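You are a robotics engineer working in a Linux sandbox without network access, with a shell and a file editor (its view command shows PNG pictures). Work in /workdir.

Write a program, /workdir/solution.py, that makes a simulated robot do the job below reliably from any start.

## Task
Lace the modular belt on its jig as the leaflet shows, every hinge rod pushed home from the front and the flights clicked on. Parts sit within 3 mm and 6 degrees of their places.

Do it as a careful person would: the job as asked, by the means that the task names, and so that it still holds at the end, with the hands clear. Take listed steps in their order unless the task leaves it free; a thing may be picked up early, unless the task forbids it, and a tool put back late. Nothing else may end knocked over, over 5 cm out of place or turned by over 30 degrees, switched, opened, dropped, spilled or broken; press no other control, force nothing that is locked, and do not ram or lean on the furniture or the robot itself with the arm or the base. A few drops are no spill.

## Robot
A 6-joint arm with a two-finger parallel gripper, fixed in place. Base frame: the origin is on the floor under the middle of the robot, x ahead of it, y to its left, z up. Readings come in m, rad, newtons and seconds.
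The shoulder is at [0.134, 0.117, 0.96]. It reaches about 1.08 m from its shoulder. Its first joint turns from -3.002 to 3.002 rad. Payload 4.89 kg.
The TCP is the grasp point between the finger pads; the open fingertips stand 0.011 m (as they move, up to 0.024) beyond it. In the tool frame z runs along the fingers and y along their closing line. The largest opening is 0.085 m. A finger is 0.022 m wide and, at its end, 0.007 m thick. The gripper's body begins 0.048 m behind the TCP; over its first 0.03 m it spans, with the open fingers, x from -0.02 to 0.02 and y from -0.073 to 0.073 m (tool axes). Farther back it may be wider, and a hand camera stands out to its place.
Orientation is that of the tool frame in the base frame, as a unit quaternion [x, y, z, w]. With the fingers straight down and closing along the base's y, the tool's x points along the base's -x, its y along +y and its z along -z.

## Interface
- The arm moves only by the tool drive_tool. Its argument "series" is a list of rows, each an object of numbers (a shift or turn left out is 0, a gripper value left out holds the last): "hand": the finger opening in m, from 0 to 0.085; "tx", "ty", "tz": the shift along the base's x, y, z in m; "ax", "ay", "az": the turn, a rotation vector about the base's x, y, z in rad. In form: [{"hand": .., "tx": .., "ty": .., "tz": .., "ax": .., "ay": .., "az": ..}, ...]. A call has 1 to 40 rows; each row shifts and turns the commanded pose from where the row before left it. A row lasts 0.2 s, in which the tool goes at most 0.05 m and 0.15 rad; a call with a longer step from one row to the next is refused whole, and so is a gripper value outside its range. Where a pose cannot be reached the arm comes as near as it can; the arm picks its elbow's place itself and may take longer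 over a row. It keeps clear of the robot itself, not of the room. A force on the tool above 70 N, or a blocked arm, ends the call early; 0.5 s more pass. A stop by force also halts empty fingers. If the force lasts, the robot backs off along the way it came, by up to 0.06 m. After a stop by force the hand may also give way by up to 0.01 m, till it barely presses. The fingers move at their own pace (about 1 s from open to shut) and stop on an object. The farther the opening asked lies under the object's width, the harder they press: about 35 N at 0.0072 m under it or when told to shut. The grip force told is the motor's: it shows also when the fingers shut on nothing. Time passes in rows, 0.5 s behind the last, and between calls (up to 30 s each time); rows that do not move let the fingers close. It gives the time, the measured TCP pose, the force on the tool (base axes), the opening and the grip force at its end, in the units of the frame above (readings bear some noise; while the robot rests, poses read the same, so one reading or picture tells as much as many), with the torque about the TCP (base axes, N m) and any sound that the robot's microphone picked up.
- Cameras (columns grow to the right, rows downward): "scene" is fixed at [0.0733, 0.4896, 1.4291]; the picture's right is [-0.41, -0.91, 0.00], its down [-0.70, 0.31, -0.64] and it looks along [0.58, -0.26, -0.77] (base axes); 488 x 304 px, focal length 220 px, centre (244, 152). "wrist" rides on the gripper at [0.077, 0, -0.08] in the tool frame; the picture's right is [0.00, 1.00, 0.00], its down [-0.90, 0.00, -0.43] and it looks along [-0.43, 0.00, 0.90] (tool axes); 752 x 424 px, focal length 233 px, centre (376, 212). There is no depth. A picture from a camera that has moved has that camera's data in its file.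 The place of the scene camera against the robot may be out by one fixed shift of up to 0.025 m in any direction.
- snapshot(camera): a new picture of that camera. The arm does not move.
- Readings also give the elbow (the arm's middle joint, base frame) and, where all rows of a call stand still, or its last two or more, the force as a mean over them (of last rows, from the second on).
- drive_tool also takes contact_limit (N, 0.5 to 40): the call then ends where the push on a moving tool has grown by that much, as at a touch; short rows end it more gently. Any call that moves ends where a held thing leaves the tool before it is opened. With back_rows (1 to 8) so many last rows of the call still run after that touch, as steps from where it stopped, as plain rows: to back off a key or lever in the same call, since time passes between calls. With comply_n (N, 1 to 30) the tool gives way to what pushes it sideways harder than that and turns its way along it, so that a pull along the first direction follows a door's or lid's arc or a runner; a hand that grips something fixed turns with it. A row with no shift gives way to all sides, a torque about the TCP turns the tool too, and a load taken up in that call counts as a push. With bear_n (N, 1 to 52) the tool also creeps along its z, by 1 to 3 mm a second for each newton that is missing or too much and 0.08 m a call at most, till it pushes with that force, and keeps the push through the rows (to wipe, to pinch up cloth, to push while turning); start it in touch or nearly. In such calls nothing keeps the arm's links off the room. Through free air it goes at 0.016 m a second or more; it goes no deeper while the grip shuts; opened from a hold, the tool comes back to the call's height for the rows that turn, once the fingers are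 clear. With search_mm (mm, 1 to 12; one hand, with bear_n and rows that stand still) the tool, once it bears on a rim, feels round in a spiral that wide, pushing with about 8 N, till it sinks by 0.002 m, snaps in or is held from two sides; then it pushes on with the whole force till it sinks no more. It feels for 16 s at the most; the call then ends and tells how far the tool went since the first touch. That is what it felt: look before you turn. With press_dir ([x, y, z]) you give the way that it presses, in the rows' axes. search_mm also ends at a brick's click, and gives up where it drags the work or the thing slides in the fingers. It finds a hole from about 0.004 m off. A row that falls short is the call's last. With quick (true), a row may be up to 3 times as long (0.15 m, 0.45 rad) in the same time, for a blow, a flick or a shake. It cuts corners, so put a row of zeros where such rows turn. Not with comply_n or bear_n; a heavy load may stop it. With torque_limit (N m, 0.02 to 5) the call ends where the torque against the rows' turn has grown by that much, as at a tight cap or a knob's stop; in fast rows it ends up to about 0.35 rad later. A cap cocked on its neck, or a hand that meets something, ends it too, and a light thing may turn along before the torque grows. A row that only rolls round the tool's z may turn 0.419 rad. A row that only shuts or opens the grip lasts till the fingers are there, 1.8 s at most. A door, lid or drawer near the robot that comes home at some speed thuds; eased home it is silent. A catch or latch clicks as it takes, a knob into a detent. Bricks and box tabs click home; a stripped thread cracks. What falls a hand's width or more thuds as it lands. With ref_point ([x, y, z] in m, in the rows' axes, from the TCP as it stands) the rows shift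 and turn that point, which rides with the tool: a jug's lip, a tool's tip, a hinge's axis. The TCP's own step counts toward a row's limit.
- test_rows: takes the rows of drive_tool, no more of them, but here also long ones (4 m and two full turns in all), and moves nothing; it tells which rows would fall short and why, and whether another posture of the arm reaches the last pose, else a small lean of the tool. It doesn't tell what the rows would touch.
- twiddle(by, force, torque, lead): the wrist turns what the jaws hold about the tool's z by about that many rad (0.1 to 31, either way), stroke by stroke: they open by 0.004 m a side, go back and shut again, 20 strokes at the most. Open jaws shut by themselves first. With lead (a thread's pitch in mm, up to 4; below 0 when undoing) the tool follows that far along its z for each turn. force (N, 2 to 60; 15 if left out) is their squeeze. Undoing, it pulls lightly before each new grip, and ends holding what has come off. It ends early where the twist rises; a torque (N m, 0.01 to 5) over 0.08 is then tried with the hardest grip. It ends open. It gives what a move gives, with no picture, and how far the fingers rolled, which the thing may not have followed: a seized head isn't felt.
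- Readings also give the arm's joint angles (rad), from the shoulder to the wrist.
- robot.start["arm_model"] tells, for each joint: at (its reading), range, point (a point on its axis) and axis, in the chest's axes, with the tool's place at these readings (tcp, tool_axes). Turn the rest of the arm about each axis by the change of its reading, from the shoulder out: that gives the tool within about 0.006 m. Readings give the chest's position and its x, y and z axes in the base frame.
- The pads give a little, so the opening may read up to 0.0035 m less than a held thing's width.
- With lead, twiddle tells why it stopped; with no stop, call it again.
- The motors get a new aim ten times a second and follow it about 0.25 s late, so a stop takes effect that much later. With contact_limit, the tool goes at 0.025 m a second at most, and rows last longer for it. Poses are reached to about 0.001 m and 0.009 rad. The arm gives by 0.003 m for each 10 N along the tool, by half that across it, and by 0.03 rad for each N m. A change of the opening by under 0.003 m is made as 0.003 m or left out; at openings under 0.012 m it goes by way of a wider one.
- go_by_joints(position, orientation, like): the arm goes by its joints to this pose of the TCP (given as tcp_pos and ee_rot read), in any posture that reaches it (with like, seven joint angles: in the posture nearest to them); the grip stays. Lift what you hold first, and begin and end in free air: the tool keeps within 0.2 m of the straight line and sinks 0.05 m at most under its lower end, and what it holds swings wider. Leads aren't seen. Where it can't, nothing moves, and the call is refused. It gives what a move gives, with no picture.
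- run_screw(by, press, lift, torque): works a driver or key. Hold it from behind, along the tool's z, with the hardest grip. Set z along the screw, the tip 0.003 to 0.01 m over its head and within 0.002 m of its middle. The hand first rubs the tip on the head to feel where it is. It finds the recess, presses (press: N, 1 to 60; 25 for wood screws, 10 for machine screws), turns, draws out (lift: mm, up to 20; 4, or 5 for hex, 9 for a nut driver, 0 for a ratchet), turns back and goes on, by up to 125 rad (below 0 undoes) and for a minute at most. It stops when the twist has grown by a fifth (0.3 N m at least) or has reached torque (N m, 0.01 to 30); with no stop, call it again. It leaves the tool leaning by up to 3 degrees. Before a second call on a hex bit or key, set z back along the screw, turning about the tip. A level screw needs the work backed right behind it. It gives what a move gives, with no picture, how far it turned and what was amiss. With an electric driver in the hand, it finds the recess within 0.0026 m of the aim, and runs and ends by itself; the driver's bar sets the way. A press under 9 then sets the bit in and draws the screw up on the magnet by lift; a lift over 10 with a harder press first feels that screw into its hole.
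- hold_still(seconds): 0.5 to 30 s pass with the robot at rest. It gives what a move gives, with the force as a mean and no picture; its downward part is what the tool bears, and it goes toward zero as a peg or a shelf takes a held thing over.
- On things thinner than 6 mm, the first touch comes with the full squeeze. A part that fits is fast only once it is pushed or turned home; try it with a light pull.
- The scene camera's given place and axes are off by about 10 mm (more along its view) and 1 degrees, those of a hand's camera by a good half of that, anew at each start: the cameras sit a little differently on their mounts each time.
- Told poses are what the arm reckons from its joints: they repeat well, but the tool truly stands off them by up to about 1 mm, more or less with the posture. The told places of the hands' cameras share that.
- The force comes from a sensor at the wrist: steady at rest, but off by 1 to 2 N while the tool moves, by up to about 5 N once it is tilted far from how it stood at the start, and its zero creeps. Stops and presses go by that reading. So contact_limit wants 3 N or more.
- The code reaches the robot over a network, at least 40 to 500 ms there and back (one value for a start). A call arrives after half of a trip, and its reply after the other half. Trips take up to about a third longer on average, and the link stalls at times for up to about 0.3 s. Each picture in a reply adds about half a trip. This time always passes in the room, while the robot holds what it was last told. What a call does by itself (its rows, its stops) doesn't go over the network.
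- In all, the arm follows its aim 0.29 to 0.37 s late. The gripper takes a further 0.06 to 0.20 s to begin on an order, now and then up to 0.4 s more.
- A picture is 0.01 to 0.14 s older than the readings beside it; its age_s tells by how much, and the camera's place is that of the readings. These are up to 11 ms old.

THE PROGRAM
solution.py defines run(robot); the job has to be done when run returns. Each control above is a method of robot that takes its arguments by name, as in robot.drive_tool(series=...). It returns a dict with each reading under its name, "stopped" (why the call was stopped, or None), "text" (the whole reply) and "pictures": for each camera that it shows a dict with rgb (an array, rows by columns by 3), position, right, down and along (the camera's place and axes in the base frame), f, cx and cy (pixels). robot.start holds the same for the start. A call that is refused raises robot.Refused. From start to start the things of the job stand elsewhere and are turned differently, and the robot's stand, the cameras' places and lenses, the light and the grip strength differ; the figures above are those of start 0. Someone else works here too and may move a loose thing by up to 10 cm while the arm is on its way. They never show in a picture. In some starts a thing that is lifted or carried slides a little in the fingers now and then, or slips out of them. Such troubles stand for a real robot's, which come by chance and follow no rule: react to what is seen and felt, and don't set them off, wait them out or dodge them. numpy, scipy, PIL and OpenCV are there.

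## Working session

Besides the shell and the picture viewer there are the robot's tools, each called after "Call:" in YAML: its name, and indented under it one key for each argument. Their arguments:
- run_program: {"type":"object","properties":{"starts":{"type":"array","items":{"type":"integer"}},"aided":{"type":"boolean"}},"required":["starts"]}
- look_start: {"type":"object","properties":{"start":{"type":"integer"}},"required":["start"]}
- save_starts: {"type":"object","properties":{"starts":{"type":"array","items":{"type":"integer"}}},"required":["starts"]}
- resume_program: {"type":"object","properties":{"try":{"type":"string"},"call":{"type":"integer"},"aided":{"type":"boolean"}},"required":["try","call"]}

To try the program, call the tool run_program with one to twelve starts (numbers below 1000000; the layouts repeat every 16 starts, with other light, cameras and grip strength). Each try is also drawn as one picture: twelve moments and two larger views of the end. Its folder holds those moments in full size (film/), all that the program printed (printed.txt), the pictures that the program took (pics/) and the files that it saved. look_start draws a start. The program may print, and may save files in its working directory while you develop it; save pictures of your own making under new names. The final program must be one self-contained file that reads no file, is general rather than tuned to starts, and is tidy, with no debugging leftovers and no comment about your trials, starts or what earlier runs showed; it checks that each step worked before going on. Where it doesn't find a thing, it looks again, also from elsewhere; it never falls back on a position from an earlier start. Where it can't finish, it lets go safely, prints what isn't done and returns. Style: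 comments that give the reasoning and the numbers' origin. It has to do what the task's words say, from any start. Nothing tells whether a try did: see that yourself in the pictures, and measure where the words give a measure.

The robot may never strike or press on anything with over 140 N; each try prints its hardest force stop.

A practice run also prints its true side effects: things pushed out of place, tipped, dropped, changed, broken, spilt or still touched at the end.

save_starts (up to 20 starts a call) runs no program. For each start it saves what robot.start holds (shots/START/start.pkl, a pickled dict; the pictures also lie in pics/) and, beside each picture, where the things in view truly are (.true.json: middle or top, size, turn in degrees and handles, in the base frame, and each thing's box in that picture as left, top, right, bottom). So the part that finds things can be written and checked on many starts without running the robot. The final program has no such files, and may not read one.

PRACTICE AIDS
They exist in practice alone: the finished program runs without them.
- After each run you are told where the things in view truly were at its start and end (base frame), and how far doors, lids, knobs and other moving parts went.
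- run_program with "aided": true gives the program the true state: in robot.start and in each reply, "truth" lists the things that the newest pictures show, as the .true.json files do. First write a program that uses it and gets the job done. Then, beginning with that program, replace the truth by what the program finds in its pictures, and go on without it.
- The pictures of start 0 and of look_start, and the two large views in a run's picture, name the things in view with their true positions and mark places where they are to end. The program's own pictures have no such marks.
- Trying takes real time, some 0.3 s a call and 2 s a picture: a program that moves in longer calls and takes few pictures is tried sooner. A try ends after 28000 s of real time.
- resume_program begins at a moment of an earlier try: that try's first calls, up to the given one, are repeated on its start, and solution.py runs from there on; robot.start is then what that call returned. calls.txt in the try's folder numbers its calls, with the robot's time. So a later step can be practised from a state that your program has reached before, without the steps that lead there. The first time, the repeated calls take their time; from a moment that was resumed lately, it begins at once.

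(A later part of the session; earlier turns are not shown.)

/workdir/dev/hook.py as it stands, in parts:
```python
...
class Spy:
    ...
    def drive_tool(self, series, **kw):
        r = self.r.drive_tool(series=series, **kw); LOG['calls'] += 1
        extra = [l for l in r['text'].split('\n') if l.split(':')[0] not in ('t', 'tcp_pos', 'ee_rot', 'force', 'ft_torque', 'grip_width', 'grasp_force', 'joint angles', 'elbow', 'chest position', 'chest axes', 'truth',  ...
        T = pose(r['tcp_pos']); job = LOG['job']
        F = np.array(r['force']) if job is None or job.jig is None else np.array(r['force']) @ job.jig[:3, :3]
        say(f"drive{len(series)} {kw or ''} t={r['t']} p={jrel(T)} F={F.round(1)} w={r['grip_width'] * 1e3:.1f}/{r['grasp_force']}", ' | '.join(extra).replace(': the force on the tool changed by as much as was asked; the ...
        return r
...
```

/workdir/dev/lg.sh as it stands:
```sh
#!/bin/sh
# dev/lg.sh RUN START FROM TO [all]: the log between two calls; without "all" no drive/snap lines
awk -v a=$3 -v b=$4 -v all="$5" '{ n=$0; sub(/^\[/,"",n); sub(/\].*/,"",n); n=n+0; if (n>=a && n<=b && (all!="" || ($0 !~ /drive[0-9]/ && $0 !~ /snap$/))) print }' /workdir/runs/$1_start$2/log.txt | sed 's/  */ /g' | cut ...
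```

```bash
cd /workdir && for r in runs/033_*; do echo "== $r inj $(grep -c INJECT $r/log.txt)"; grep "PRINT" $r/log.txt | grep -v "for practice" | sed 's/  */ /g' | cut -c1-130; grep "limit': 7.*stopped" $r/log.txt | sed 's/  */ /g' | cut -c1-130; done; grep -n "stopped" runs/033_start54/log.txt | grep -v "contact_limit" | sed 's/  */ /g' | cut -c1-330; grep -i "70 N\|force on the tool" runs/033_start54/log.txt | sed 's/  */ /g' | cut -c1-330
```

```text
== runs/033_start42 inj 4
[179] PRINT Looking again: the fingers did not close on the plain module as they should.
[243] PRINT Looking again: a part slipped out of the fingers.
[521] PRINT Done: seven modules are laid, six rods are home and three flights are clicked on.
== runs/033_start50 inj 5
[161] PRINT Looking again: a studded module is no longer where it was.
[225] PRINT Looking again: a part slipped out of the fingers.
[570] PRINT Done: seven modules are laid, six rods are home and three flights are clicked on.
== runs/033_start53 inj 9
[672] PRINT Done: seven modules are laid, six rods are home and three flights are clicked on.
== runs/033_start54 inj 6
[196] PRINT Looking again: a studded module is no longer where it was.
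[335] PRINT Looking again: the fingers did not close on the rod as they should.
[745] PRINT Done: seven modules are laid, six rods are home and three flights are clicked on.
== runs/033_start55 inj 4
[35] PRINT Looking again: a plain module is no longer where it was.
[453] PRINT Looking again: there is no room to take a flight.
[521] PRINT Done: seven modules are laid, six rods are home and three flights are clicked on.
== runs/033_start59 inj 5
[477] PRINT Done: seven modules are laid, six rods are home and three flights are clicked on.
== runs/033_start60 inj 5
[498] PRINT Done: seven modules are laid, six rods are home and three flights are clicked on.
== runs/033_start61 inj 4
[81] PRINT Looking again: a part slipped out of the fingers.
[112] PRINT Looking again: a part slipped out of the fingers.
[249] PRINT Looking again: there is no room to take a plain module.
[513] PRINT Looking again: a part slipped out of the fingers.
[550] PRINT Done: seven modules are laid, six rods are home and three flights are clicked on.
97:[65] drive2 {'bear_n': 10, 'search_mm': 3, 'press_dir': [-0.0, -0.0, -1.0]} t=141.0 p=[-118.4 -0. 22.9] F=[0.1 0.8 2.3] w=56.0/29.5 the tool went since the first touch: [0.0014, 0.0001, -0.0139] | stopped in row 2: it sank and bears again, or is held from two sides; the commanded pose is now the measured one 
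401:[267] drive2 {'bear_n': 10, 'search_mm': 3, 'press_dir': [-0.0, -0.0, -1.0]} t=603.4 p=[121.7 -1.2 22.7] F=[-0.6 0.1 1.2] w=56.0/29.0 the tool went since the first touch: [-0.0006, -0.0016, -0.0135] | stopped in row 2: it sank and bears again, or is held from two sides; the commanded pose is now the measured one 
500:[332] drive3 t=746.7 p=[206.5 -15.2 6.1] F=[-0.8 0.2 3.3] w=0.0/26.2 stops so far: 1, the hardest at 70 N | stopped in row 1: the force on the tool passed its limit at 70 N (the readings are from after the stop); the commanded pose is now the measured one 
[332] drive3 t=746.7 p=[206.5 -15.2 6.1] F=[-0.8 0.2 3.3] w=0.0/26.2 stops so far: 1, the hardest at 70 N | stopped in row 1: the force on the tool passed its limit at 70 N (the readings are from after the stop); the commanded pose is now the measured one 
[333] drive3 t=748.9 p=[206.5 -15.2 6.2] F=[ 0.1 0.4 -0.6] w=16.7/0.0 stops so far: 1, the hardest at 70 N 
[334] drive5 t=750.6 p=[206.8 -15. 47.2] F=[-0.1 -0.3 -0.3] w=16.7/0.0 stops so far: 1, the hardest at 70 N 
[335] drive3 t=751.9 p=[206.7 -15.2 49.4] F=[-0.1 0.6 -0.2] w=16.7/0.1 stops so far: 1, the hardest at 70 N 
[336] drive5 t=753.6 p=[206.6 -15.3 92.1] F=[-0.1 0.6 -0.8] w=16.7/0.0 stops so far: 1, the hardest at 70 N 
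[337] drive3 t=755.9 p=[206.6 -15.3 92. ] F=[-0.1 0.5 -0.7] w=85.1/0.0 stops so far: 1, the hardest at 70 N 
[338] drive8 t=758.2 p=[209.1 -5.7 85.8] F=[-0.6 0.4 0.3] w=85.1/0.0 stops so far: 1, the hardest at 70 N 
[340] drive21 t=763.3 p=[198.3 -18.5 85.5] F=[-0.7 0.1 -0.7] w=85.1/0.0 stops so far: 1, the hardest at 70 N 
[342] drive39 t=772.0 p=[213.5 -24.4 85.6] F=[-0.4 1.1 -1. ] w=85.1/0.1 stops so far: 1, the hardest at 70 N 
[344] drive26 t=782.3 p=[ 0.9 -90.7 220.2] F=[ 0.5 1.2 -0.8] w=85.1/0.0 stops so far: 1, the hardest at 70 N 
[346] drive13 t=785.9 p=[ 0.3 -27. 137.7] F=[-0.8 0.6 0. ] w=85.1/0.1 stops so far: 1, the hardest at 70 N 
[348] drive11 t=788.9 p=[279.7 -48.3 137.4] F=[-0.8 1.2 -0.4] w=85.1/0.0 stops so far: 1, the hardest at 70 N 
[350] drive9 t=792.1 p=[250.6 162.3 137.1] F=[-0.1 0.6 -0.6] w=85.1/0.0 stops so far: 1, the hardest at 70 N 
[352] drive10 t=795.4 p=[ -0.3 162.7 138. ] F=[ 0.1 0.7 -0.5] w=85.1/0.1 stops so far: 1, the hardest at 70 N 
[354] drive13 t=798.9 p=[-269.1 172.4 138. ] F=[-0.1 0.4 0.2] w=85.1/0.2 stops so far: 1, the hardest at 70 N 
[356] drive11 t=802.0 p=[-289.9 -27.3 137.1] F=[-0.5 0.5 0.3] w=85.1/0.0 stops so far: 1, the hardest at 70 N 
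[358] drive9 t=804.6 p=[-479.8 61.7 137.7] F=[0. 0.6 0.1] w=85.1/0.0 stops so far: 1, the hardest at 70 N 
[360] drive32 t=812.0 p=[-450.7 178.5 109.6] F=[-0.2 -0.1 -0.5] w=85.1/0.2 stops so far: 1, the hardest at 70 N 
[362] drive11 t=815.0 p=[-259.2 258. 109.8] F=[-0.6 1.7 -0.6] w=85.1/0.1 stops so far: 1, the hardest at 70 N 
[364] drive31 t=822.1 p=[-130.3 93.9 137.8] F=[-0.3 0.4 -0.3] w=85.1/0.1 stops so far: 1, the hardest at 70 N 
[366] drive10 t=825.0 p=[130.1 92.1 137.2] F=[-1. 0.6 0.6] w=85.1/0.0 stops so far: 1, the hardest at 70 N 
[368] drive30 t=832.2 p=[300.6 240.1 109.9] F=[-0.4 0.4 0.2] w=85.1/0.0 stops so far: 1, the hardest at 70 N 
[370] drive34 t=840.3 p=[480.2 131.9 137.7] F=[-0.1 1. -1.4] w=85.1/0.1 stops so far: 1, the hardest at 70 N 
[372] drive13 t=844.1 p=[ 450.4 -117.6 137.5] F=[-0.3 0.4 -0.4] w=85.1/0.1 stops so far: 1, the hardest at 70 N 
[374] drive22 t=849.7 p=[-64.7 -6.2 95.1] F=[ 0.3 0.8 -0.4] w=85.1/0.1 stops so far: 1, the hardest at 70 N 
[376] drive6 t=851.8 p=[65.4 -4.9 94.6] F=[-0.6 1.9 -0.2] w=85.1/0.1 stops so far: 1, the hardest at 70 N 
[378] drive10 t=854.9 p=[197.6 -49.7 44.9] F=[ 0.1 0.9 -0.4] w=85.1/0.1 stops so far: 1, the hardest at 70 N 
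[379] drive3 t=857.2 p=[197.7 -49.8 45. ] F=[0.1 1.3 0.1] w=22.3/0.0 stops so far: 1, the hardest at 70 N 
[380] drive11 {'contact_limit': 5} t=860.1 p=[197.3 -49.9 2.1] F=[-0.8 0.9 0.3] w=22.3/0.1 stops so far: 1, the hardest at 70 N 
[381] drive3 t=861.8 p=[197.3 -49.9 2. ] F=[-0.8 0.7 0.5] w=10.8/24.2 stops so far: 1, the hardest at 70 N 
[382] drive5 t=863.5 p=[197.3 -49.8 45.5] F=[-0.6 0.9 -0.9] w=10.8/24.4 stops so far: 1, the hardest at 70 N 
[383] drive17 t=867.7 p=[ -99.5 -101.9 55.7] F=[-0.4 1.1 -0. ] w=10.8/24.1 stops so far: 1, the hardest at 70 N 
[385] drive8 {'contact_limit': 5} t=870.2 p=[ -99.7 -101.6 26.5] F=[-0.2 1.3 -0.8] w=10.8/25.0 stops so far: 1, the hardest at 70 N 
[386] drive3 t=871.5 p=[ -99.5 -102. 27.4] F=[-0.5 0.9 -0.8] w=10.8/24.4 stops so far: 1, the hardest at 70 N 
[387] drive37 {'contact_limit': 7} t=879.6 p=[-98.9 -44.6 27. ] F=[-0.6 0.6 -0.6] w=10.8/24.8 stops so far: 1, the hardest at 70 N 
[388] drive6 {'contact_limit': 35} t=881.5 p=[-98.7 -39.5 26.9] F=[ 0.5 -15.3 3.4] w=10.8/24.9 stops so far: 1, the hardest at 70 N 
[389] drive3 t=882.8 p=[-98.6 -39.7 26.9] F=[-0.1 -0.8 0. ] w=10.8/24.2 stops so far: 1, the hardest at 70 N 
[390] drive3 t=884.5 p=[-98.7 -39.6 26.9] F=[-0.1 0.4 0.1] w=22.0/0.0 stops so far: 1, the hardest at 70 N 
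[391] drive5 t=886.2 p=[-98.9 -39.8 69.9] F=[ 0.2 0.8 -0.9] w=22.0/0.0 stops so far: 1, the hardest at 70 N 
[393] drive16 t=890.4 p=[282.7 -55.8 54.6] F=[-0.1 0.7 0.1] w=22.0/0.0 stops so far: 1, the hardest at 70 N 
[395] drive3 t=891.8 p=[281.1 -56.4 54.7] F=[-0.1 0.5 -0.1] w=22.0/0.1 stops so far: 1, the hardest at 70 N 
[396] drive11 {'contact_limit': 5} t=894.8 p=[281.1 -56.3 11.3] F=[-0.3 0.9 -0. ] w=22.0/0.1 stops so far: 1, the hardest at 70 N 
[397] drive3 t=896.5 p=[281.2 -56.4 11.2] F=[0.4 0.8 0.1] w=10.8/27.9 stops so far: 1, the hardest at 70 N 
[398] drive5 t=898.2 p=[280.5 -56.4 54.2] F=[-0.9 0.5 -0.7] w=10.8/27.6 stops so far: 1, the hardest at 70 N 
[399] drive15 t=901.9 p=[ -59.6 -100.5 52.9] F=[-0.3 1.4 -0.4] w=10.8/27.2 stops so far: 1, the hardest at 70 N 
[401] drive8 {'contact_limit': 5} t=904.5 p=[ -59.6 -100. 22.9] F=[ 0.1 0.4 -0.1] w=10.8/27.6 stops so far: 1, the hardest at 70 N 
[402] drive3 t=905.8 p=[ -59.6 -100. 23. ] F=[-0.1 0.5 -0.3] w=10.8/27.0 stops so far: 1, the hardest at 70 N 
[403] drive3 t=907.1 p=[ -60.2 -101.1 23.2] F=[-0.5 0.2 0. ] w=10.8/27.6 stops so far: 1, the hardest at 70 N 
[404] drive3 t=908.4 p=[ -58.9 -101.1 24.2] F=[-0.5 0.6 -0.3] w=10.8/28.0 stops so far: 1, the hardest at 70 N 
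[405] drive37 {'contact_limit': 7} t=916.5 p=[-60.9 -45.9 23.5] F=[ 0.4 0.6 -0.2] w=10.8/27.3 stops so far: 1, the hardest at 70 N 
[406] drive7 {'contact_limit': 35} t=918.6 p=[-59.7 -38.9 23.2] F=[ 0.2 -18.2 4. ] w=10.8/27.6 stops so far: 1, the hardest at 70 N 
[407] drive3 t=919.9 p=[-60.2 -39.2 23.3] F=[ 1.3 -2.3 0.4] w=10.8/27.6 stops so far: 1, the hardest at 70 N 
[408] drive3 t=921.6 p=[-60.1 -38.7 23.5] F=[ 0.1 1.1 -0.1] w=21.6/0.1 stops so far: 1, the hardest at 70 N 
[409] drive5 t=923.4 p=[-59.6 -39.1 66.3] F=[-0.2 0.9 -0.2] w=21.6/0.1 stops so far: 1, the hardest at 70 N 
[411] drive16 t=927.5 p=[309.2 -74.6 55.1] F=[-0.4 0.7 -0.4] w=21.6/0.0 stops so far: 1, the hardest at 70 N 
[413] drive11 {'contact_limit': 5} t=930.5 p=[309.6 -76.7 10.7] F=[-0.3 1.3 -0.6] w=21.6/0.1 stops so far: 1, the hardest at 70 N 
[414] drive3 t=931.8 p=[308.8 -75.2 11.9] F=[ 0.2 -0.1 -0.2] w=21.6/0.1 stops so far: 1, the hardest at 70 N 
[415] drive3 t=933.8 p=[309. -75.2 11.9] F=[ 0.6 -0.4 -0.1] w=10.8/29.3 stops so far: 1, the hardest at 70 N 
[416] drive5 t=935.5 p=[308.8 -75.2 54. ] F=[-0.8 0.4 -1.1] w=10.8/29.7 stops so far: 1, the hardest at 70 N 
[417] drive4 t=937.0 p=[276.2 -77.7 53.6] F=[-0.3 0.4 -0.9] w=10.8/28.9 stops so far: 1, the hardest at 70 N 
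[418] drive5 t=938.7 p=[244.5 -77.9 54.1] F=[ 0.3 0.4 -1.2] w=18.4/0.0 stops so far: 1, the hardest at 70 N 
[419] drive3 t=940.4 p=[244.6 -77.8 54.1] F=[-0.1 0.4 -1.5] w=1.3/0.0 stops so far: 1, the hardest at 70 N 
[420] drive3 t=941.9 p=[244.6 -77.8 54.1] F=[ 0.1 0.6 -1.4] w=13.1/0.0 stops so far: 1, the hardest at 70 N 
[421] drive5 t=943.6 p=[244.5 -77.9 97. ] F=[-0.8 1.4 -1. ] w=13.1/0.1 stops so far: 1, the hardest at 70 N 
[422] drive3 t=945.9 p=[244.5 -77.9 97. ] F=[-0.8 1.5 -0.9] w=85.1/0.0 stops so far: 1, the hardest at 70 N 
[423] drive14 t=949.5 p=[258.8 -39.6 85.5] F=[0.2 0.5 0.3] w=85.1/0.0 stops so far: 1, the hardest at 70 N 
[425] drive18 t=953.9 p=[232. -62.3 80.3] F=[-1.1 0.6 -0.3] w=85.1/0.0 stops so far: 1, the hardest at 70 N 
[427] drive36 t=962.0 p=[271.4 -49.3 84.8] F=[-0.5 0.8 -1.1] w=85.1/0.0 stops so far: 1, the hardest at 70 N 
[429] drive28 t=972.7 p=[ 1.4 -90.4 219.7] F=[ 0.2 2. -0. ] w=85.1/0.0 stops so far: 1, the hardest at 70 N 
[431] drive13 t=976.3 p=[ -0.2 -27.5 137.9] F=[-1. 0.4 -0.1] w=85.1/0.0 stops so far: 1, the hardest at 70 N 
[433] drive11 t=979.3 p=[279.8 -47.4 137.8] F=[-0.3 0.8 -0.3] w=85.1/0.1 stops so far: 1, the hardest at 70 N 
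[435] drive9 t=982.5 p=[250.2 162.8 137.3] F=[ 0.6 -0.4 -0.9] w=85.1/0.0 stops so far: 1, the hardest at 70 N 
[437] drive10 t=985.6 p=[ 0.6 162.1 138.1] F=[-0.1 0.6 -0.1] w=85.1/0.0 stops so far: 1, the hardest at 70 N 
[439] drive13 t=989.2 p=[-269.8 172.1 137.5] F=[-0.6 0.4 -0.6] w=85.1/0.0 stops so far: 1, the hardest at 70 N 
[441] drive8 t=991.6 p=[-289.9 -26.9 137.4] F=[ 0. 0.7 -0.2] w=85.1/0.0 stops so far: 1, the hardest at 70 N 
[443] drive8 t=994.1 p=[-478.8 62.8 137.7] F=[ 0.3 0.7 -0.5] w=85.1/0.1 stops so far: 1, the hardest at 70 N 
[445] drive32 t=1001.4 p=[-449.9 179.1 109.7] F=[-0.6 1.3 0.4] w=85.1/0.0 stops so far: 1, the hardest at 70 N 
[447] drive8 t=1003.8 p=[-259.3 258.5 110. ] F=[ 0.1 1.6 -0.6] w=85.1/0.1 stops so far: 1, the hardest at 70 N 
[449] drive31 t=1010.9 p=[-130. 94.7 138.1] F=[ 0.3 0.4 -0.3] w=85.1/0.1 stops so far: 1, the hardest at 70 N 
[451] drive10 t=1013.8 p=[130.6 91.8 136.9] F=[-0.7 0.6 -0.1] w=85.1/0.1 stops so far: 1, the hardest at 70 N 
[453] drive30 t=1020.9 p=[300.4 238.9 110. ] F=[ 0.2 1.2 -0.5] w=85.1/0.1 stops so far: 1, the hardest at 70 N 
[455] drive34 t=1029.0 p=[480.4 131.3 137.4] F=[-0.7 0.9 -0.6] w=85.1/0.2 stops so far: 1, the hardest at 70 N 
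[457] drive10 t=1032.1 p=[ 450.4 -117.4 137.8] F=[-0.6 1.5 0.2] w=85.1/0.1 stops so far: 1, the hardest at 70 N 
[459] drive22 t=1037.6 p=[-64.9 -5.8 95.5] F=[-0.5 0.6 0.6] w=85.1/0.0 stops so far: 1, the hardest at 70 N 
[461] drive6 t=1039.6 p=[65.1 -5.1 95.1] F=[-0.8 1.3 -0.7] w=85.1/0.0 stops so far: 1, the hardest at 70 N 
[463] drive13 t=1045.5 p=[283.3 -65. 47.4] F=[ 0.3 0.1 -1.1] w=85.1/0.1 stops so far: 1, the hardest at 70 N 
[464] drive3 t=1047.8 p=[283.3 -65. 47.4] F=[ 0.2 0.4 -1. ] w=22.3/0.1 stops so far: 1, the hardest at 70 N 
[465] drive11 {'contact_limit': 5} t=1050.7 p=[282.8 -65.9 4.1] F=[-0.6 0.7 0.1] w=22.3/0.0 stops so far: 1, the hardest at 70 N 
[466] drive3 t=1052.6 p=[282.8 -65.9 4.1] F=[-0.2 0.6 -0.1] w=10.8/31.1 stops so far: 1, the hardest at 70 N 
[467] drive5 t=1054.3 p=[282.7 -65.9 47.1] F=[-0.4 0.4 -1. ] w=10.8/30.8 stops so far: 1, the hardest at 70 N 
[468] drive12 t=1057.5 p=[ 239.8 -118.1 50.1] F=[-0.6 0.7 -0.6] w=10.8/30.6 stops so far: 1, the hardest at 70 N 
[469] drive24 {'contact_limit': 5} t=1063.0 p=[ 239.6 -118. 2.1] F=[-0.3 1.1 -0.2] w=10.8/30.5 stops so far: 1, the hardest at 70 N 
[470] drive3 t=1064.5 p=[ 239.6 -118. 2.2] F=[-0.1 1.1 0.2] w=22.9/0.1 stops so far: 1, the hardest at 70 N 
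[471] drive5 t=1066.2 p=[ 239.7 -118.3 44.4] F=[-0.4 0.2 -1. ] w=22.9/0.1 stops so far: 1, the hardest at 70 N 
[472] drive12 t=1069.4 p=[ 240.4 -134.2 46.1] F=[-0.7 0.3 -0.4] w=22.9/0.0 stops so far: 1, the hardest at 70 N 
[474] drive3 t=1070.9 p=[ 238.7 -134.9 46.2] F=[-1. 0.4 -0.6] w=22.9/0.0 stops so far: 1, the hardest at 70 N 
[475] drive11 {'contact_limit': 5} t=1073.8 p=[ 239. -134.1 3.2] F=[-0.8 0.2 0. ] w=22.9/0.1 stops so far: 1, the hardest at 70 N 
[476] drive3 t=1075.7 p=[ 239. -134.1 3.3] F=[-1. 0.4 0.1] w=10.8/29.5 stops so far: 1, the hardest at 70 N 
[477] drive5 t=1077.4 p=[ 238.8 -135.2 45.7] F=[-1.1 0.6 -1.1] w=10.8/29.1 stops so far: 1, the hardest at 70 N 
[478] drive13 t=1080.7 p=[ -20. -100.2 56.5] F=[ 0.3 0.7 -0.2] w=10.8/29.3 stops so far: 1, the hardest at 70 N 
[480] drive8 {'contact_limit': 5} t=1083.2 p=[ -19.3 -101.3 27.7] F=[ 0.1 0.7 -0. ] w=10.8/29.0 stops so far: 1, the hardest at 70 N 
[481] drive37 {'contact_limit': 7} t=1091.3 p=[-21.2 -46.8 27.8] F=[ 1.4 1.1 -0.4] w=10.8/29.5 stops so far: 1, the hardest at 70 N 
[482] drive7 {'contact_limit': 35} t=1093.4 p=[-20. -39.7 27.3] F=[ 0.8 -19.3 6.4] w=10.8/29.1 stops so far: 1, the hardest at 70 N 
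[483] drive3 t=1094.7 p=[-20.1 -39.9 27.4] F=[ 2. -2.3 3.7] w=10.8/29.4 stops so far: 1, the hardest at 70 N 
[484] drive3 t=1096.9 p=[-20.1 -40.1 27.4] F=[-0.2 1.2 -0.2] w=21.6/0.0 stops so far: 1, the hardest at 70 N 
[485] drive5 t=1098.6 p=[-20.4 -39.3 69.6] F=[ 0.1 0.8 -1. ] w=22.0/0.0 stops so far: 1, the hardest at 70 N 
[487] drive16 t=1102.7 p=[336.9 -94.7 54.4] F=[-0.1 0.9 -0.1] w=21.6/0.0 stops so far: 1, the hardest at 70 N 
[489] drive11 {'contact_limit': 5} t=1105.8 p=[336.9 -95. 11.1] F=[-0.5 0.4 -0.2] w=21.6/0.0 stops so far: 1, the hardest at 70 N 
< truncated lines 140-216 >
... 0.5 -0.9] w=10.8/24.4 stops so far: 1, the hardest at 70 N 
[589] drive8 {'contact_limit': 5} t=1336.9 p=[ 60.7 -101.4 27.9] F=[ 0.1 1.1 -0.6] w=10.8/24.3 stops so far: 1, the hardest at 70 N 
[590] drive3 t=1338.2 p=[ 60.2 -102.7 27.9] F=[-0.3 0.3 -1. ] w=10.8/24.1 stops so far: 1, the hardest at 70 N 
[591] drive3 t=1339.5 p=[ 61.6 -102. 27.8] F=[-0.3 0.4 -1. ] w=10.8/23.9 stops so far: 1, the hardest at 70 N 
[592] drive3 t=1340.8 p=[ 60.4 -101.5 27.8] F=[ 0. 0.7 -0.9] w=10.8/24.2 stops so far: 1, the hardest at 70 N 
[593] drive37 {'contact_limit': 7} t=1348.9 p=[ 60.4 -49.7 27.3] F=[-0.1 -0.1 -0.3] w=10.8/24.5 stops so far: 1, the hardest at 70 N 
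[594] drive3 t=1350.2 p=[ 59.7 -52.5 27.4] F=[ 0.1 1.1 -0.5] w=10.8/24.1 stops so far: 1, the hardest at 70 N 
[595] drive10 {'contact_limit': 35} t=1352.9 p=[ 61.7 -40.2 27.2] F=[ 0.5 -19. 3.4] w=11.2/24.2 stops so far: 1, the hardest at 70 N 
[596] drive3 t=1354.2 p=[ 62.1 -40.3 27.2] F=[-2.4 -3.9 2.1] w=10.8/24.1 stops so far: 1, the hardest at 70 N 
[597] drive3 t=1356.4 p=[ 61.9 -40.5 27.3] F=[-0.6 -1.5 -0.2] w=22.0/0.1 stops so far: 1, the hardest at 70 N 
[598] drive5 t=1358.1 p=[ 63.2 -40.1 69.4] F=[ 0.2 0.4 -1.1] w=22.0/0.0 stops so far: 1, the hardest at 70 N 
[599] drive3 t=1359.4 p=[ 61.9 -41. 70.5] F=[ 0.4 0.1 -0.5] w=22.0/0.0 stops so far: 1, the hardest at 70 N 
[601] drive15 t=1363.3 p=[ 392.6 -133.6 54.3] F=[ 0.1 0.4 -0.1] w=22.0/0.1 stops so far: 1, the hardest at 70 N 
[603] drive11 {'contact_limit': 5} t=1366.3 p=[ 392.3 -134.8 11.8] F=[-0.4 0.7 -0.4] w=22.0/0.1 stops so far: 1, the hardest at 70 N 
[604] drive3 t=1368.0 p=[ 392.3 -134.8 11.9] F=[-0.2 0.5 0.2] w=10.8/27.7 stops so far: 1, the hardest at 70 N 
[605] drive5 t=1369.7 p=[ 391.3 -133.8 53.8] F=[ 0.5 0.5 -1.1] w=10.8/27.5 stops so far: 1, the hardest at 70 N 
[606] drive5 t=1371.5 p=[ 381.2 -133.3 54. ] F=[ 0.2 0.6 -0.1] w=18.4/0.0 stops so far: 1, the hardest at 70 N 
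[607] drive3 t=1373.2 p=[ 381.2 -133.3 54. ] F=[ 0.1 0.8 -0.2] w=1.3/0.0 stops so far: 1, the hardest at 70 N 
[608] drive3 t=1374.7 p=[ 381.2 -133.3 54. ] F=[ 0.2 0.8 -0.2] w=13.1/0.0 stops so far: 1, the hardest at 70 N 
[609] drive5 t=1376.4 p=[ 381. -133.7 96.9] F=[ 0.2 0.6 -0.6] w=13.1/0.1 stops so far: 1, the hardest at 70 N 
[610] drive3 t=1378.7 p=[ 381. -133.7 96.9] F=[ 0.5 0.5 -0.8] w=85.1/0.0 stops so far: 1, the hardest at 70 N 
[611] drive12 t=1381.9 p=[400.2 -95.7 85.2] F=[ 0.3 -0.4 -0. ] w=85.1/0.0 stops so far: 1, the hardest at 70 N 
[613] drive18 t=1386.3 p=[ 368.5 -109.9 79.8] F=[-0.4 0.7 -0.8] w=85.1/0.0 stops so far: 1, the hardest at 70 N 
[615] drive36 t=1394.4 p=[ 410.3 -107.7 85.2] F=[-0.1 0.3 -0.8] w=85.1/0.0 stops so far: 1, the hardest at 70 N 
[617] drive32 t=1406.1 p=[ -0.1 -92.1 220.2] F=[ 0.5 1.3 -0.7] w=85.1/0.0 stops so far: 1, the hardest at 70 N 
[619] drive13 t=1409.7 p=[ 0.3 -27.5 137.5] F=[ 0.1 0.1 -0. ] w=85.1/0.0 stops so far: 1, the hardest at 70 N 
[621] drive11 t=1412.7 p=[280.2 -47.8 137.3] F=[-0.2 0.1 -0.3] w=85.1/0.0 stops so far: 1, the hardest at 70 N 
[623] drive16 t=1417.1 p=[-65. -4.2 94.6] F=[-0.1 0.5 0.1] w=85.1/0.1 stops so far: 1, the hardest at 70 N 
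[625] drive9 t=1419.8 p=[65.2 -4.6 95.7] F=[-0.1 0.6 -0.2] w=85.1/0.0 stops so far: 1, the hardest at 70 N 
[627] drive3 t=1422.6 p=[65.1 -4.6 95.6] F=[-0.4 0.7 -0.6] w=0.0/26.7 stops so far: 1, the hardest at 70 N 
[628] drive9 t=1425.1 p=[ 20.8 -59.9 48.8] F=[-0.2 0.4 -0. ] w=0.0/26.4 stops so far: 1, the hardest at 70 N 
[629] drive7 {'contact_limit': 5} t=1427.2 p=[ 19.8 -59.7 24.5] F=[0.1 0.6 0.1] w=0.0/26.6 stops so far: 1, the hardest at 70 N 
[630] drive12 {'contact_limit': 35} t=1430.3 p=[ 20.7 -50.5 25.1] F=[ 3.4 -28.5 6.2] w=0.0/26.2 stops so far: 1, the hardest at 70 N 
[631] drive3 t=1431.6 p=[ 20.5 -50.9 25.3] F=[ 0.7 -5. 1.4] w=0.0/26.0 stops so far: 1, the hardest at 70 N 
[632] drive3 t=1432.9 p=[ 20.4 -57.9 24.4] F=[-0.6 1.1 -0.6] w=0.0/27.1 stops so far: 1, the hardest at 70 N 
[633] drive6 t=1434.8 p=[ 19.8 -59.5 94.3] F=[-0.2 0.4 -0.6] w=0.0/26.6 stops so far: 1, the hardest at 70 N 
[634] drive3 t=1437.3 p=[ 19.9 -59.6 94.2] F=[-0.5 0.5 -0.4] w=85.1/0.2 stops so far: 1, the hardest at 70 N 
[635] drive30 t=1444.2 p=[ 368.6 -146.6 46. ] F=[-0.6 0.3 0.2] w=85.1/0.0 stops so far: 1, the hardest at 70 N 
[636] drive3 t=1446.3 p=[ 368.6 -146.7 46. ] F=[-0.6 0.4 -0.2] w=22.0/0.1 stops so far: 1, the hardest at 70 N 
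[637] drive3 t=1447.6 p=[ 369.3 -148. 46.2] F=[ 0.3 1.1 -0.7] w=21.6/0.1 stops so far: 1, the hardest at 70 N 
[638] drive11 {'contact_limit': 5} t=1450.5 p=[ 369.1 -147.7 3.5] F=[-0.1 1. -0.4] w=21.6/0.0 stops so far: 1, the hardest at 70 N 
[639] drive3 t=1452.2 p=[ 369.1 -147.8 3.5] F=[ 0. 0.8 -0.5] w=10.8/29.4 stops so far: 1, the hardest at 70 N 
[640] drive5 t=1453.9 p=[ 369.2 -148.3 45.6] F=[-0.2 0.6 -1.5] w=10.8/29.3 stops so far: 1, the hardest at 70 N 
[641] drive28 t=1460.3 p=[ 99.3 -101.1 55.9] F=[ 0. 1.1 -0.3] w=10.8/29.0 stops so far: 1, the hardest at 70 N 
[643] drive7 {'contact_limit': 5} t=1462.6 p=[ 99.9 -102.1 28. ] F=[ 0.6 0.9 -0.9] w=10.8/29.1 stops so far: 1, the hardest at 70 N 
[644] drive3 t=1464.0 p=[ 99.9 -102.2 28. ] F=[ 0.8 1.2 -0.4] w=10.8/29.4 stops so far: 1, the hardest at 70 N 
[645] drive3 t=1465.3 p=[ 100.9 -102.5 28.9] F=[ 0.1 0.8 -0.3] w=10.8/29.0 stops so far: 1, the hardest at 70 N 
[646] drive3 t=1466.6 p=[ 100. -101.9 27.9] F=[0.6 0.7 0.1] w=10.8/29.2 stops so far: 1, the hardest at 70 N 
[647] drive37 {'contact_limit': 7} t=1474.7 p=[100.4 -49.3 27.8] F=[-0.1 0.9 0.1] w=10.8/29.6 stops so far: 1, the hardest at 70 N 
[648] drive3 t=1476.0 p=[100.7 -51.4 27.9] F=[-0.3 1.3 -0.5] w=10.8/28.9 stops so far: 1, the hardest at 70 N 
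[649] drive9 {'contact_limit': 35} t=1478.5 p=[100.8 -40.7 27.5] F=[ 2.6 -19.5 2.9] w=10.8/28.8 stops so far: 1, the hardest at 70 N 
[650] drive3 t=1479.8 p=[100.7 -41. 27.5] F=[-0.6 -0.8 2.1] w=10.8/29.0 stops so far: 1, the hardest at 70 N 
[651] drive3 t=1481.3 p=[100.5 -40.8 26.5] F=[-0.1 0.1 -1. ] w=22.0/0.0 stops so far: 1, the hardest at 70 N 
[652] drive5 t=1483.0 p=[100.5 -41.5 69.5] F=[-0.1 1.1 -1.1] w=22.0/0.0 stops so far: 1, the hardest at 70 N 
[654] drive3 t=1485.2 p=[100.5 -41.5 69.4] F=[ 0.1 0.6 -0.9] w=85.1/0.1 stops so far: 1, the hardest at 70 N 
[655] drive10 t=1488.0 p=[-64.9 -4.5 94.9] F=[ 0.6 0.4 -0.3] w=85.1/0.0 stops so far: 1, the hardest at 70 N 
[657] drive6 t=1490.0 p=[64.9 -5.1 94.8] F=[-0.1 1. 0.3] w=85.1/0.1 stops so far: 1, the hardest at 70 N 
[659] drive3 t=1492.8 p=[64.8 -5.1 94.9] F=[-0.3 0.8 0.4] w=0.0/26.2 stops so far: 1, the hardest at 70 N 
[660] drive8 t=1495.1 p=[ 60. -58.9 49.2] F=[-0.1 0.5 0.4] w=0.0/27.0 stops so far: 1, the hardest at 70 N 
[661] drive7 {'contact_limit': 5} t=1497.2 p=[ 60.1 -60.3 23.9] F=[-0.4 0.9 -0.5] w=0.0/27.3 stops so far: 1, the hardest at 70 N 
[662] drive13 {'contact_limit': 35} t=1500.6 p=[ 61.1 -50.7 23.9] F=[ 4.4 -26.4 5.4] w=0.0/25.8 stops so far: 1, the hardest at 70 N 
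[663] drive3 t=1501.9 p=[ 61.2 -51.3 24.1] F=[ 1.1 -2.3 0.6] w=0.0/25.6 stops so far: 1, the hardest at 70 N 
[664] drive3 t=1503.2 p=[ 60.3 -59.3 24.2] F=[ 0.1 0.7 -0.2] w=0.0/27.4 stops so far: 1, the hardest at 70 N 
[665] drive3 t=1504.5 p=[ 60.3 -59.3 24.3] F=[ 0.2 0.9 -0.9] w=0.0/26.6 stops so far: 1, the hardest at 70 N 
[666] drive6 t=1506.4 p=[ 59.7 -59.5 94.4] F=[ 0.3 0.4 -1.1] w=0.0/27.3 stops so far: 1, the hardest at 70 N 
[667] drive3 t=1508.9 p=[ 59.7 -59.5 94.4] F=[ 0.1 0.8 -0.7] w=85.1/0.0 stops so far: 1, the hardest at 70 N 
[668] drive18 t=1513.3 p=[300.7 154. 42.7] F=[ 0.2 0.6 -0.2] w=85.1/0.1 stops so far: 1, the hardest at 70 N 
[669] drive3 t=1515.0 p=[300.8 154. 42.7] F=[-0.1 0.4 -0.4] w=72.4/0.1 stops so far: 1, the hardest at 70 N 
[671] drive11 {'contact_limit': 5} t=1518.1 p=[301.2 155. -0.2] F=[ 0.5 0.6 -0.9] w=72.4/0.0 stops so far: 1, the hardest at 70 N 
[672] drive3 t=1520.0 p=[301.3 154.9 -0.1] F=[ 0.5 0.5 -0.7] w=56.0/35.5 stops so far: 1, the hardest at 70 N 
[673] drive5 t=1521.7 p=[301. 154.4 42.3] F=[-0.2 0.5 -0.7] w=56.0/35.3 stops so far: 1, the hardest at 70 N 
[674] drive33 t=1529.0 p=[-81.1 -0.1 63.4] F=[ 0. 1.3 -0.3] w=56.0/35.0 stops so far: 1, the hardest at 70 N 
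[676] drive3 t=1530.6 p=[-80. 0.1 46.8] F=[ 0.2 1.5 -0. ] w=56.0/35.3 stops so far: 1, the hardest at 70 N 
[677] drive24 {'contact_limit': 35} t=1536.2 p=[-79.4 0.7 38.8] F=[-0.6 0.1 2.7] w=56.0/35.1 heard: snap | stops so far: 1, the hardest at 70 N | stopped in row 24 
[678] drive3 t=1537.7 p=[-79.6 0.5 37.9] F=[-0.2 0.9 -0.6] w=64.1/0.0 stops so far: 1, the hardest at 70 N 
[679] drive5 t=1539.4 p=[-79.4 0.4 80.9] F=[ 0.1 0.3 -0.1] w=64.1/0.1 stops so far: 1, the hardest at 70 N 
[681] drive40 t=1548.3 p=[369.4 147.5 62.1] F=[ 0.1 0.4 -0.6] w=64.1/0.2 stops so far: 1, the hardest at 70 N 
[682] drive3 t=1549.6 p=[368.8 146.8 42.6] F=[ 0.4 0.1 -0.3] w=64.1/0.1 stops so far: 1, the hardest at 70 N 
[683] drive3 t=1551.1 p=[368.8 146.8 42.6] F=[ 0.2 -0.1 -0.5] w=72.0/0.1 stops so far: 1, the hardest at 70 N 
[685] drive3 t=1552.5 p=[369.4 147.7 42.7] F=[ 0.6 0.3 -0.8] w=72.0/0.1 stops so far: 1, the hardest at 70 N 
[686] drive11 {'contact_limit': 5} t=1555.4 p=[367.8 147.3 -0.6] F=[0.1 1. 0.2] w=72.0/0.0 stops so far: 1, the hardest at 70 N 
[687] drive3 t=1556.8 p=[369.7 146.6 -0.4] F=[-0.1 0.4 -0. ] w=72.0/0.1 stops so far: 1, the hardest at 70 N 
[688] drive3 t=1558.7 p=[369.6 146.6 -0.4] F=[-0.2 0.6 0.1] w=56.0/28.4 stops so far: 1, the hardest at 70 N 
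[689] drive5 t=1560.4 p=[368.8 146.6 42.9] F=[-0.1 0.3 -0.6] w=56.0/28.6 stops so far: 1, the hardest at 70 N 
[690] drive17 t=1564.5 p=[ 1.7 -0. 62.8] F=[ 0.1 1.5 -0.4] w=56.0/28.6 stops so far: 1, the hardest at 70 N 
[692] drive3 t=1566.0 p=[ 0.9 -1.9 48.1] F=[-0.1 0.5 -0.1] w=56.0/29.2 stops so far: 1, the hardest at 70 N 
[693] drive3 t=1567.3 p=[ 0.4 -0.2 47. ] F=[-0.5 0.1 -0.6] w=56.0/28.5 stops so far: 1, the hardest at 70 N 
[694] drive3 t=1568.7 p=[ 1.3 -0.5 48.1] F=[ 0.1 0.4 -0.4] w=56.0/28.6 stops so far: 1, the hardest at 70 N 
[695] drive24 {'contact_limit': 35} t=1574.2 p=[ 1. -0.5 38.3] F=[-0.2 -6.7 30.9] w=56.0/28.8 heard: snap | stops so far: 1, the hardest at 70 N 
[696] drive3 t=1575.5 p=[ 1. -0.6 38.3] F=[-0.1 0.6 -0. ] w=56.0/29.6 stops so far: 1, the hardest at 70 N 
[697] drive3 t=1577.0 p=[ 1. -0.6 38.3] F=[ 0.3 1. -0.7] w=64.1/0.2 stops so far: 1, the hardest at 70 N 
[698] drive5 t=1578.7 p=[ 1. -0.7 80.9] F=[ 0.1 0.4 -0.8] w=64.1/0.0 stops so far: 1, the hardest at 70 N 
[700] drive18 t=1586.1 p=[190.1 163. 40.9] F=[-0.4 -0.1 -0.6] w=64.1/0.0 stops so far: 1, the hardest at 70 N 
[701] drive3 t=1587.6 p=[190.2 162.9 40.9] F=[-0.5 -0.1 -0.8] w=72.0/0.0 stops so far: 1, the hardest at 70 N 
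[703] drive11 {'contact_limit': 5} t=1592.1 p=[191.2 163.6 -1.6] F=[-0.7 1. -0.6] w=72.0/0.2 stops so far: 1, the hardest at 70 N 
[704] drive3 t=1594.0 p=[191.2 163.6 -1.4] F=[-0.6 0.9 -0.2] w=56.0/29.7 stops so far: 1, the hardest at 70 N 
[705] drive5 t=1595.7 p=[190.1 163.3 41.8] F=[-0.6 0.6 -0.6] w=56.0/30.0 stops so far: 1, the hardest at 70 N 
[706] drive18 t=1600.2 p=[189.7 140.4 44.2] F=[ 0.6 0.6 -0.2] w=56.0/29.8 stops so far: 1, the hardest at 70 N 
[707] drive24 {'contact_limit': 5} t=1605.8 p=[190.2 140.2 -1.3] F=[-0.7 0.9 0.7] w=56.0/30.3 stops so far: 1, the hardest at 70 N | stopped in row 24 
[708] drive3 t=1607.5 p=[190.2 140.2 -1.3] F=[-0.8 0.6 -0.1] w=68.4/0.2 stops so far: 1, the hardest at 70 N 
[709] drive5 t=1609.2 p=[190.1 139.9 41.4] F=[ 0.1 0.1 -1.3] w=68.4/0.0 stops so far: 1, the hardest at 70 N 
[710] drive37 t=1624.3 p=[202. 140.2 43.6] F=[-0.5 -0.5 -0.1] w=68.4/0.1 stops so far: 1, the hardest at 70 N 
[711] drive3 t=1625.6 p=[202. 140.2 43.7] F=[-0.4 -0.6 0. ] w=72.4/0.2 stops so far: 1, the hardest at 70 N 
[713] drive3 t=1630.5 p=[204.9 140.6 43.6] F=[-0.7 -0.8 0.2] w=72.4/0.0 stops so far: 1, the hardest at 70 N 
[714] drive3 t=1631.9 p=[204.5 139.6 43.7] F=[-0.4 0. 0.1] w=72.4/0.0 stops so far: 1, the hardest at 70 N 
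[715] drive11 {'contact_limit': 5} t=1634.8 p=[205.4 140.3 0.4] F=[-0.9 -0.8 0.7] w=72.4/0.1 stops so far: 1, the hardest at 70 N 
[716] drive3 t=1636.7 p=[205.4 140.1 0.4] F=[-0.7 -0.4 0.4] w=56.0/35.5 stops so far: 1, the hardest at 70 N 
[717] drive5 t=1638.4 p=[205.1 140.1 43.5] F=[ 0.1 -0.2 -0.7] w=56.0/35.4 stops so far: 1, the hardest at 70 N 
[718] drive34 t=1646.0 p=[218.2 140. 42.6] F=[-0. -0.4 1. ] w=56.0/35.3 stops so far: 1, the hardest at 70 N 
[719] drive24 {'contact_limit': 5} t=1651.5 p=[218.2 139.9 -5.2] F=[ 0.1 -0.7 -0.2] w=56.0/35.5 stops so far: 1, the hardest at 70 N 
[720] drive3 t=1653.2 p=[218.2 139.9 -5.2] F=[ 0.2 -0.2 -0.3] w=68.4/0.0 stops so far: 1, the hardest at 70 N 
[721] drive5 t=1655.0 p=[218.4 140. 37.2] F=[-0.6 -0.3 0. ] w=68.4/0.0 stops so far: 1, the hardest at 70 N 
[722] drive14 t=1658.5 p=[200.8 139.7 44.1] F=[-0.9 0.1 -0.8] w=68.4/0.0 stops so far: 1, the hardest at 70 N 
[723] drive3 t=1659.8 p=[200.9 139.8 44.1] F=[-0.4 0.3 -0.7] w=72.4/0.0 stops so far: 1, the hardest at 70 N 
[725] drive3 t=1661.3 p=[198.9 141. 42.3] F=[ 0.8 0.6 -0.6] w=72.4/0.0 stops so far: 1, the hardest at 70 N 
[726] drive3 t=1662.7 p=[200.1 140.4 43.3] F=[ 0.3 0.6 -0.7] w=72.4/0.1 stops so far: 1, the hardest at 70 N 
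[727] drive11 {'contact_limit': 5} t=1665.6 p=[199.9 140.4 0.5] F=[-0.1 0.8 -0. ] w=72.4/0.0 stops so far: 1, the hardest at 70 N 
[728] drive3 t=1667.5 p=[199.9 140.4 0.9] F=[-0.1 0.8 -0. ] w=56.0/34.7 stops so far: 1, the hardest at 70 N 
[729] drive5 t=1669.3 p=[199.9 140.1 43.1] F=[-0.1 0.9 -1.3] w=56.0/34.7 stops so far: 1, the hardest at 70 N 
[730] drive11 t=1672.2 p=[79.4 -0. 64.1] F=[ 0.1 0.6 -1.3] w=56.0/35.1 stops so far: 1, the hardest at 70 N 
[732] drive3 t=1673.7 p=[80.8 -0.9 48.7] F=[-0.6 0.3 -1.2] w=56.0/35.2 stops so far: 1, the hardest at 70 N 
[733] drive3 t=1675.0 p=[79.8 -0.5 48.6] F=[ 0.3 0.3 -0.4] w=56.0/34.7 stops so far: 1, the hardest at 70 N 
[734] drive3 t=1676.3 p=[81. -0.7 48.4] F=[ 0. 0.7 -1. ] w=56.0/34.6 stops so far: 1, the hardest at 70 N 
[735] drive23 {'contact_limit': 35} t=1681.9 p=[80.9 -0.5 39.4] F=[-0.4 -3.9 28.4] w=56.0/35.5 heard: snap | stops so far: 1, the hardest at 70 N 
[736] drive3 t=1683.2 p=[80.9 -0.7 39.5] F=[ 0. -0.1 0.9] w=56.0/35.2 stops so far: 1, the hardest at 70 N 
[737] drive3 t=1684.7 p=[80.8 -0.6 39.5] F=[ 0.5 0.4 -0.1] w=64.1/0.1 stops so far: 1, the hardest at 70 N 
[738] drive5 t=1686.4 p=[80.7 -0.8 82.8] F=[-0.2 0.2 -0.6] w=64.1/0.0 stops so far: 1, the hardest at 70 N 
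[740] drive3 t=1688.2 p=[80.7 -0.8 82.8] F=[ 0. 0.6 -0.6] w=84.8/0.0 stops so far: 1, the hardest at 70 N 
[741] drive17 t=1692.3 p=[-64.7 -5. 94.4] F=[ 0.5 0.3 -0.9] w=84.8/0.1 stops so far: 1, the hardest at 70 N 
[743] drive9 t=1695.0 p=[64.9 -5.3 95. ] F=[ 0.1 0.1 -0.5] w=84.8/0.2 stops so far: 1, the hardest at 70 N 
[745] drive11 t=1698.2 p=[ -0.3 -99.5 180.3] F=[ 0.2 1.2 -0.7] w=84.8/0.1 stops so far: 1, the hardest at 70 N 
```

```bash
cd /workdir && sed -i "s/'mean force', /'mean force', 'stops so far', /" dev/hook.py; dev/lg.sh 033 54 296 343 all | grep -v "snap$\|q=0\.[0-9]* at.*tilt [0-9]*$" | sed 's/stops so far.*N//' | cut -c1-170 | awk 'NR<=6 || /\[3[2-4]/' | head -48; ls runs/033_start54/s3[0-4]*
```

```text
[296] leaflet [ 87. 228.1 -24. ] -46.23616946334298
[296] > take_stock
[297] drive13 t=671.6 p=[ 0.3 -27.1 137.3] F=[-0.4 0. 0. ] w=85.1/0.0 
[299] drive14 t=675.3 p=[279.9 -48. 138. ] F=[-0.6 1. -0.3] w=85.1/0.0 
[301] drive9 t=678.5 p=[250. 162.4 137.5] F=[-0.6 1. -0.4] w=85.1/0.1 
[303] drive10 t=681.7 p=[ 0.7 162.3 137.5] F=[0.4 1.1 0.1] w=85.1/0.1 
[321] drive34 t=725.3 p=[480.7 130.9 137.1] F=[-0.7 1.1 -0.9] w=85.1/0.0 
[323] drive10 t=728.4 p=[ 450.6 -116.6 138.1] F=[-1. 0. -0.5] w=85.1/0.1 
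[324] rod q=1.00 at [206.8 -15.8 -19.7] yaw -74.0 tilt 3
[324] > clear_jig
[324] > check_belt
[325] drive22 t=734.0 p=[-64.9 -4.7 95.1] F=[-0.3 1.1 -0.1] w=85.1/0.0 
[327] drive6 t=736.0 p=[65.3 -5.5 94.9] F=[-0.4 0. -0.1] w=85.1/0.1 
[328] seated 6 [-0.26 -1.73 0.53]
[328] > fit_part 7
[328] > pick rod q=1.00 at [206.8 -15.8 -19.7] yaw -74.0 tilt 3
[329] drive11 t=740.4 p=[206.9 -15.4 44.8] F=[-0.5 -0.1 -0.2] w=85.1/0.1 
[330] drive3 t=742.7 p=[206.9 -15.4 44.9] F=[-0.8 0.5 -0.4] w=16.4/0.0 
[331] drive11 {'contact_limit': 5} t=745.6 p=[206.7 -15.4 2.4] F=[-0.6 0.6 0.4] w=16.4/0.1 
[332] drive3 t=746.7 p=[206.5 -15.2 6.1] F=[-0.8 0.2 3.3] w=0.0/26.2  (the readings are from after the stop); the com
[332] > let_go 0.0166
[333] drive3 t=748.9 p=[206.5 -15.2 6.2] F=[ 0.1 0.4 -0.6] w=16.7/0.0  
[334] drive5 t=750.6 p=[206.8 -15. 47.2] F=[-0.1 -0.3 -0.3] w=16.7/0.0  
[335] drive3 t=751.9 p=[206.7 -15.2 49.4] F=[-0.1 0.6 -0.2] w=16.7/0.1  
[335] !! Trouble in pick : the fingers did not close on the rod as they should
[335] !! Trouble in fit_part : the fingers did not close on the rod as they should
[335] PRINT Looking again: the fingers did not close on the rod as they should.
[335] > free_hand
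[336] drive5 t=753.6 p=[206.6 -15.3 92.1] F=[-0.1 0.6 -0.8] w=16.7/0.0  
[337] drive3 t=755.9 p=[206.6 -15.3 92. ] F=[-0.1 0.5 -0.7] w=85.1/0.0  
[337] > restock
[337] > study rod [206.8 -15.8 -19.7]
[338] drive8 t=758.2 p=[209.1 -5.7 85.8] F=[-0.6 0.4 0.3] w=85.1/0.0  
[340] drive21 t=763.3 p=[198.3 -18.5 85.5] F=[-0.7 0.1 -0.7] w=85.1/0.0  
[342] drive39 t=772.0 p=[213.5 -24.4 85.6] F=[-0.4 1.1 -1. ] w=85.1/0.1  
[343] studied: 0.86 rod q=1.00 at [211.7 -18.8 -20.3] yaw -69.0 tilt 3 err [-0.28 0.47 1.02] yaw 90.0 tilt 90
[343] > locate_leaflet
runs/033_start54/s300.pkl
runs/033_start54/s302.pkl
runs/033_start54/s304.pkl
runs/033_start54/s306.pkl
runs/033_start54/s308.pkl
runs/033_start54/s310.pkl
runs/033_start54/s312.pkl
runs/033_start54/s314.pkl
runs/033_start54/s316.pkl
runs/033_start54/s318.pkl
runs/033_start54/s320.pkl
runs/033_start54/s322.pkl
runs/033_start54/s324.pkl
runs/033_start54/s326.pkl
runs/033_start54/s328.pkl
runs/033_start54/s339.pkl
runs/033_start54/s341.pkl
runs/033_start54/s343.pkl
runs/033_start54/s345.pkl
runs/033_start54/s347.pkl
runs/033_start54/s349.pkl
```

```bash
cd /workdir; ls; wc -l src/*.py; cat build.sh; awk 'length>100{print FILENAME": "FNR": "length}' src/*.py
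```

```text
__pycache__
build.sh
dev
pics
runs
shots
solution.py
src
start0
  225 src/a_models.py
  512 src/b_vision.py
  257 src/c_arm.py
  328 src/d_cell.py
  372 src/e_hands.py
  245 src/f_job.py
 1939 total
#!/bin/sh
# ./build.sh         final program
# ./build.sh X ...   practice program with dev/hook.py and dev/X.py appended
cd /workdir
cat src/[a-z]_*.py > solution.py
if [ -n "$1" ]; then cat dev/hook.py >> solution.py; for f in "$@"; do [ "$f" = hook ] || cat dev/$f.py >> solution.py; done; fi
python3 -m py_compile solution.py && wc -l solution.py
```

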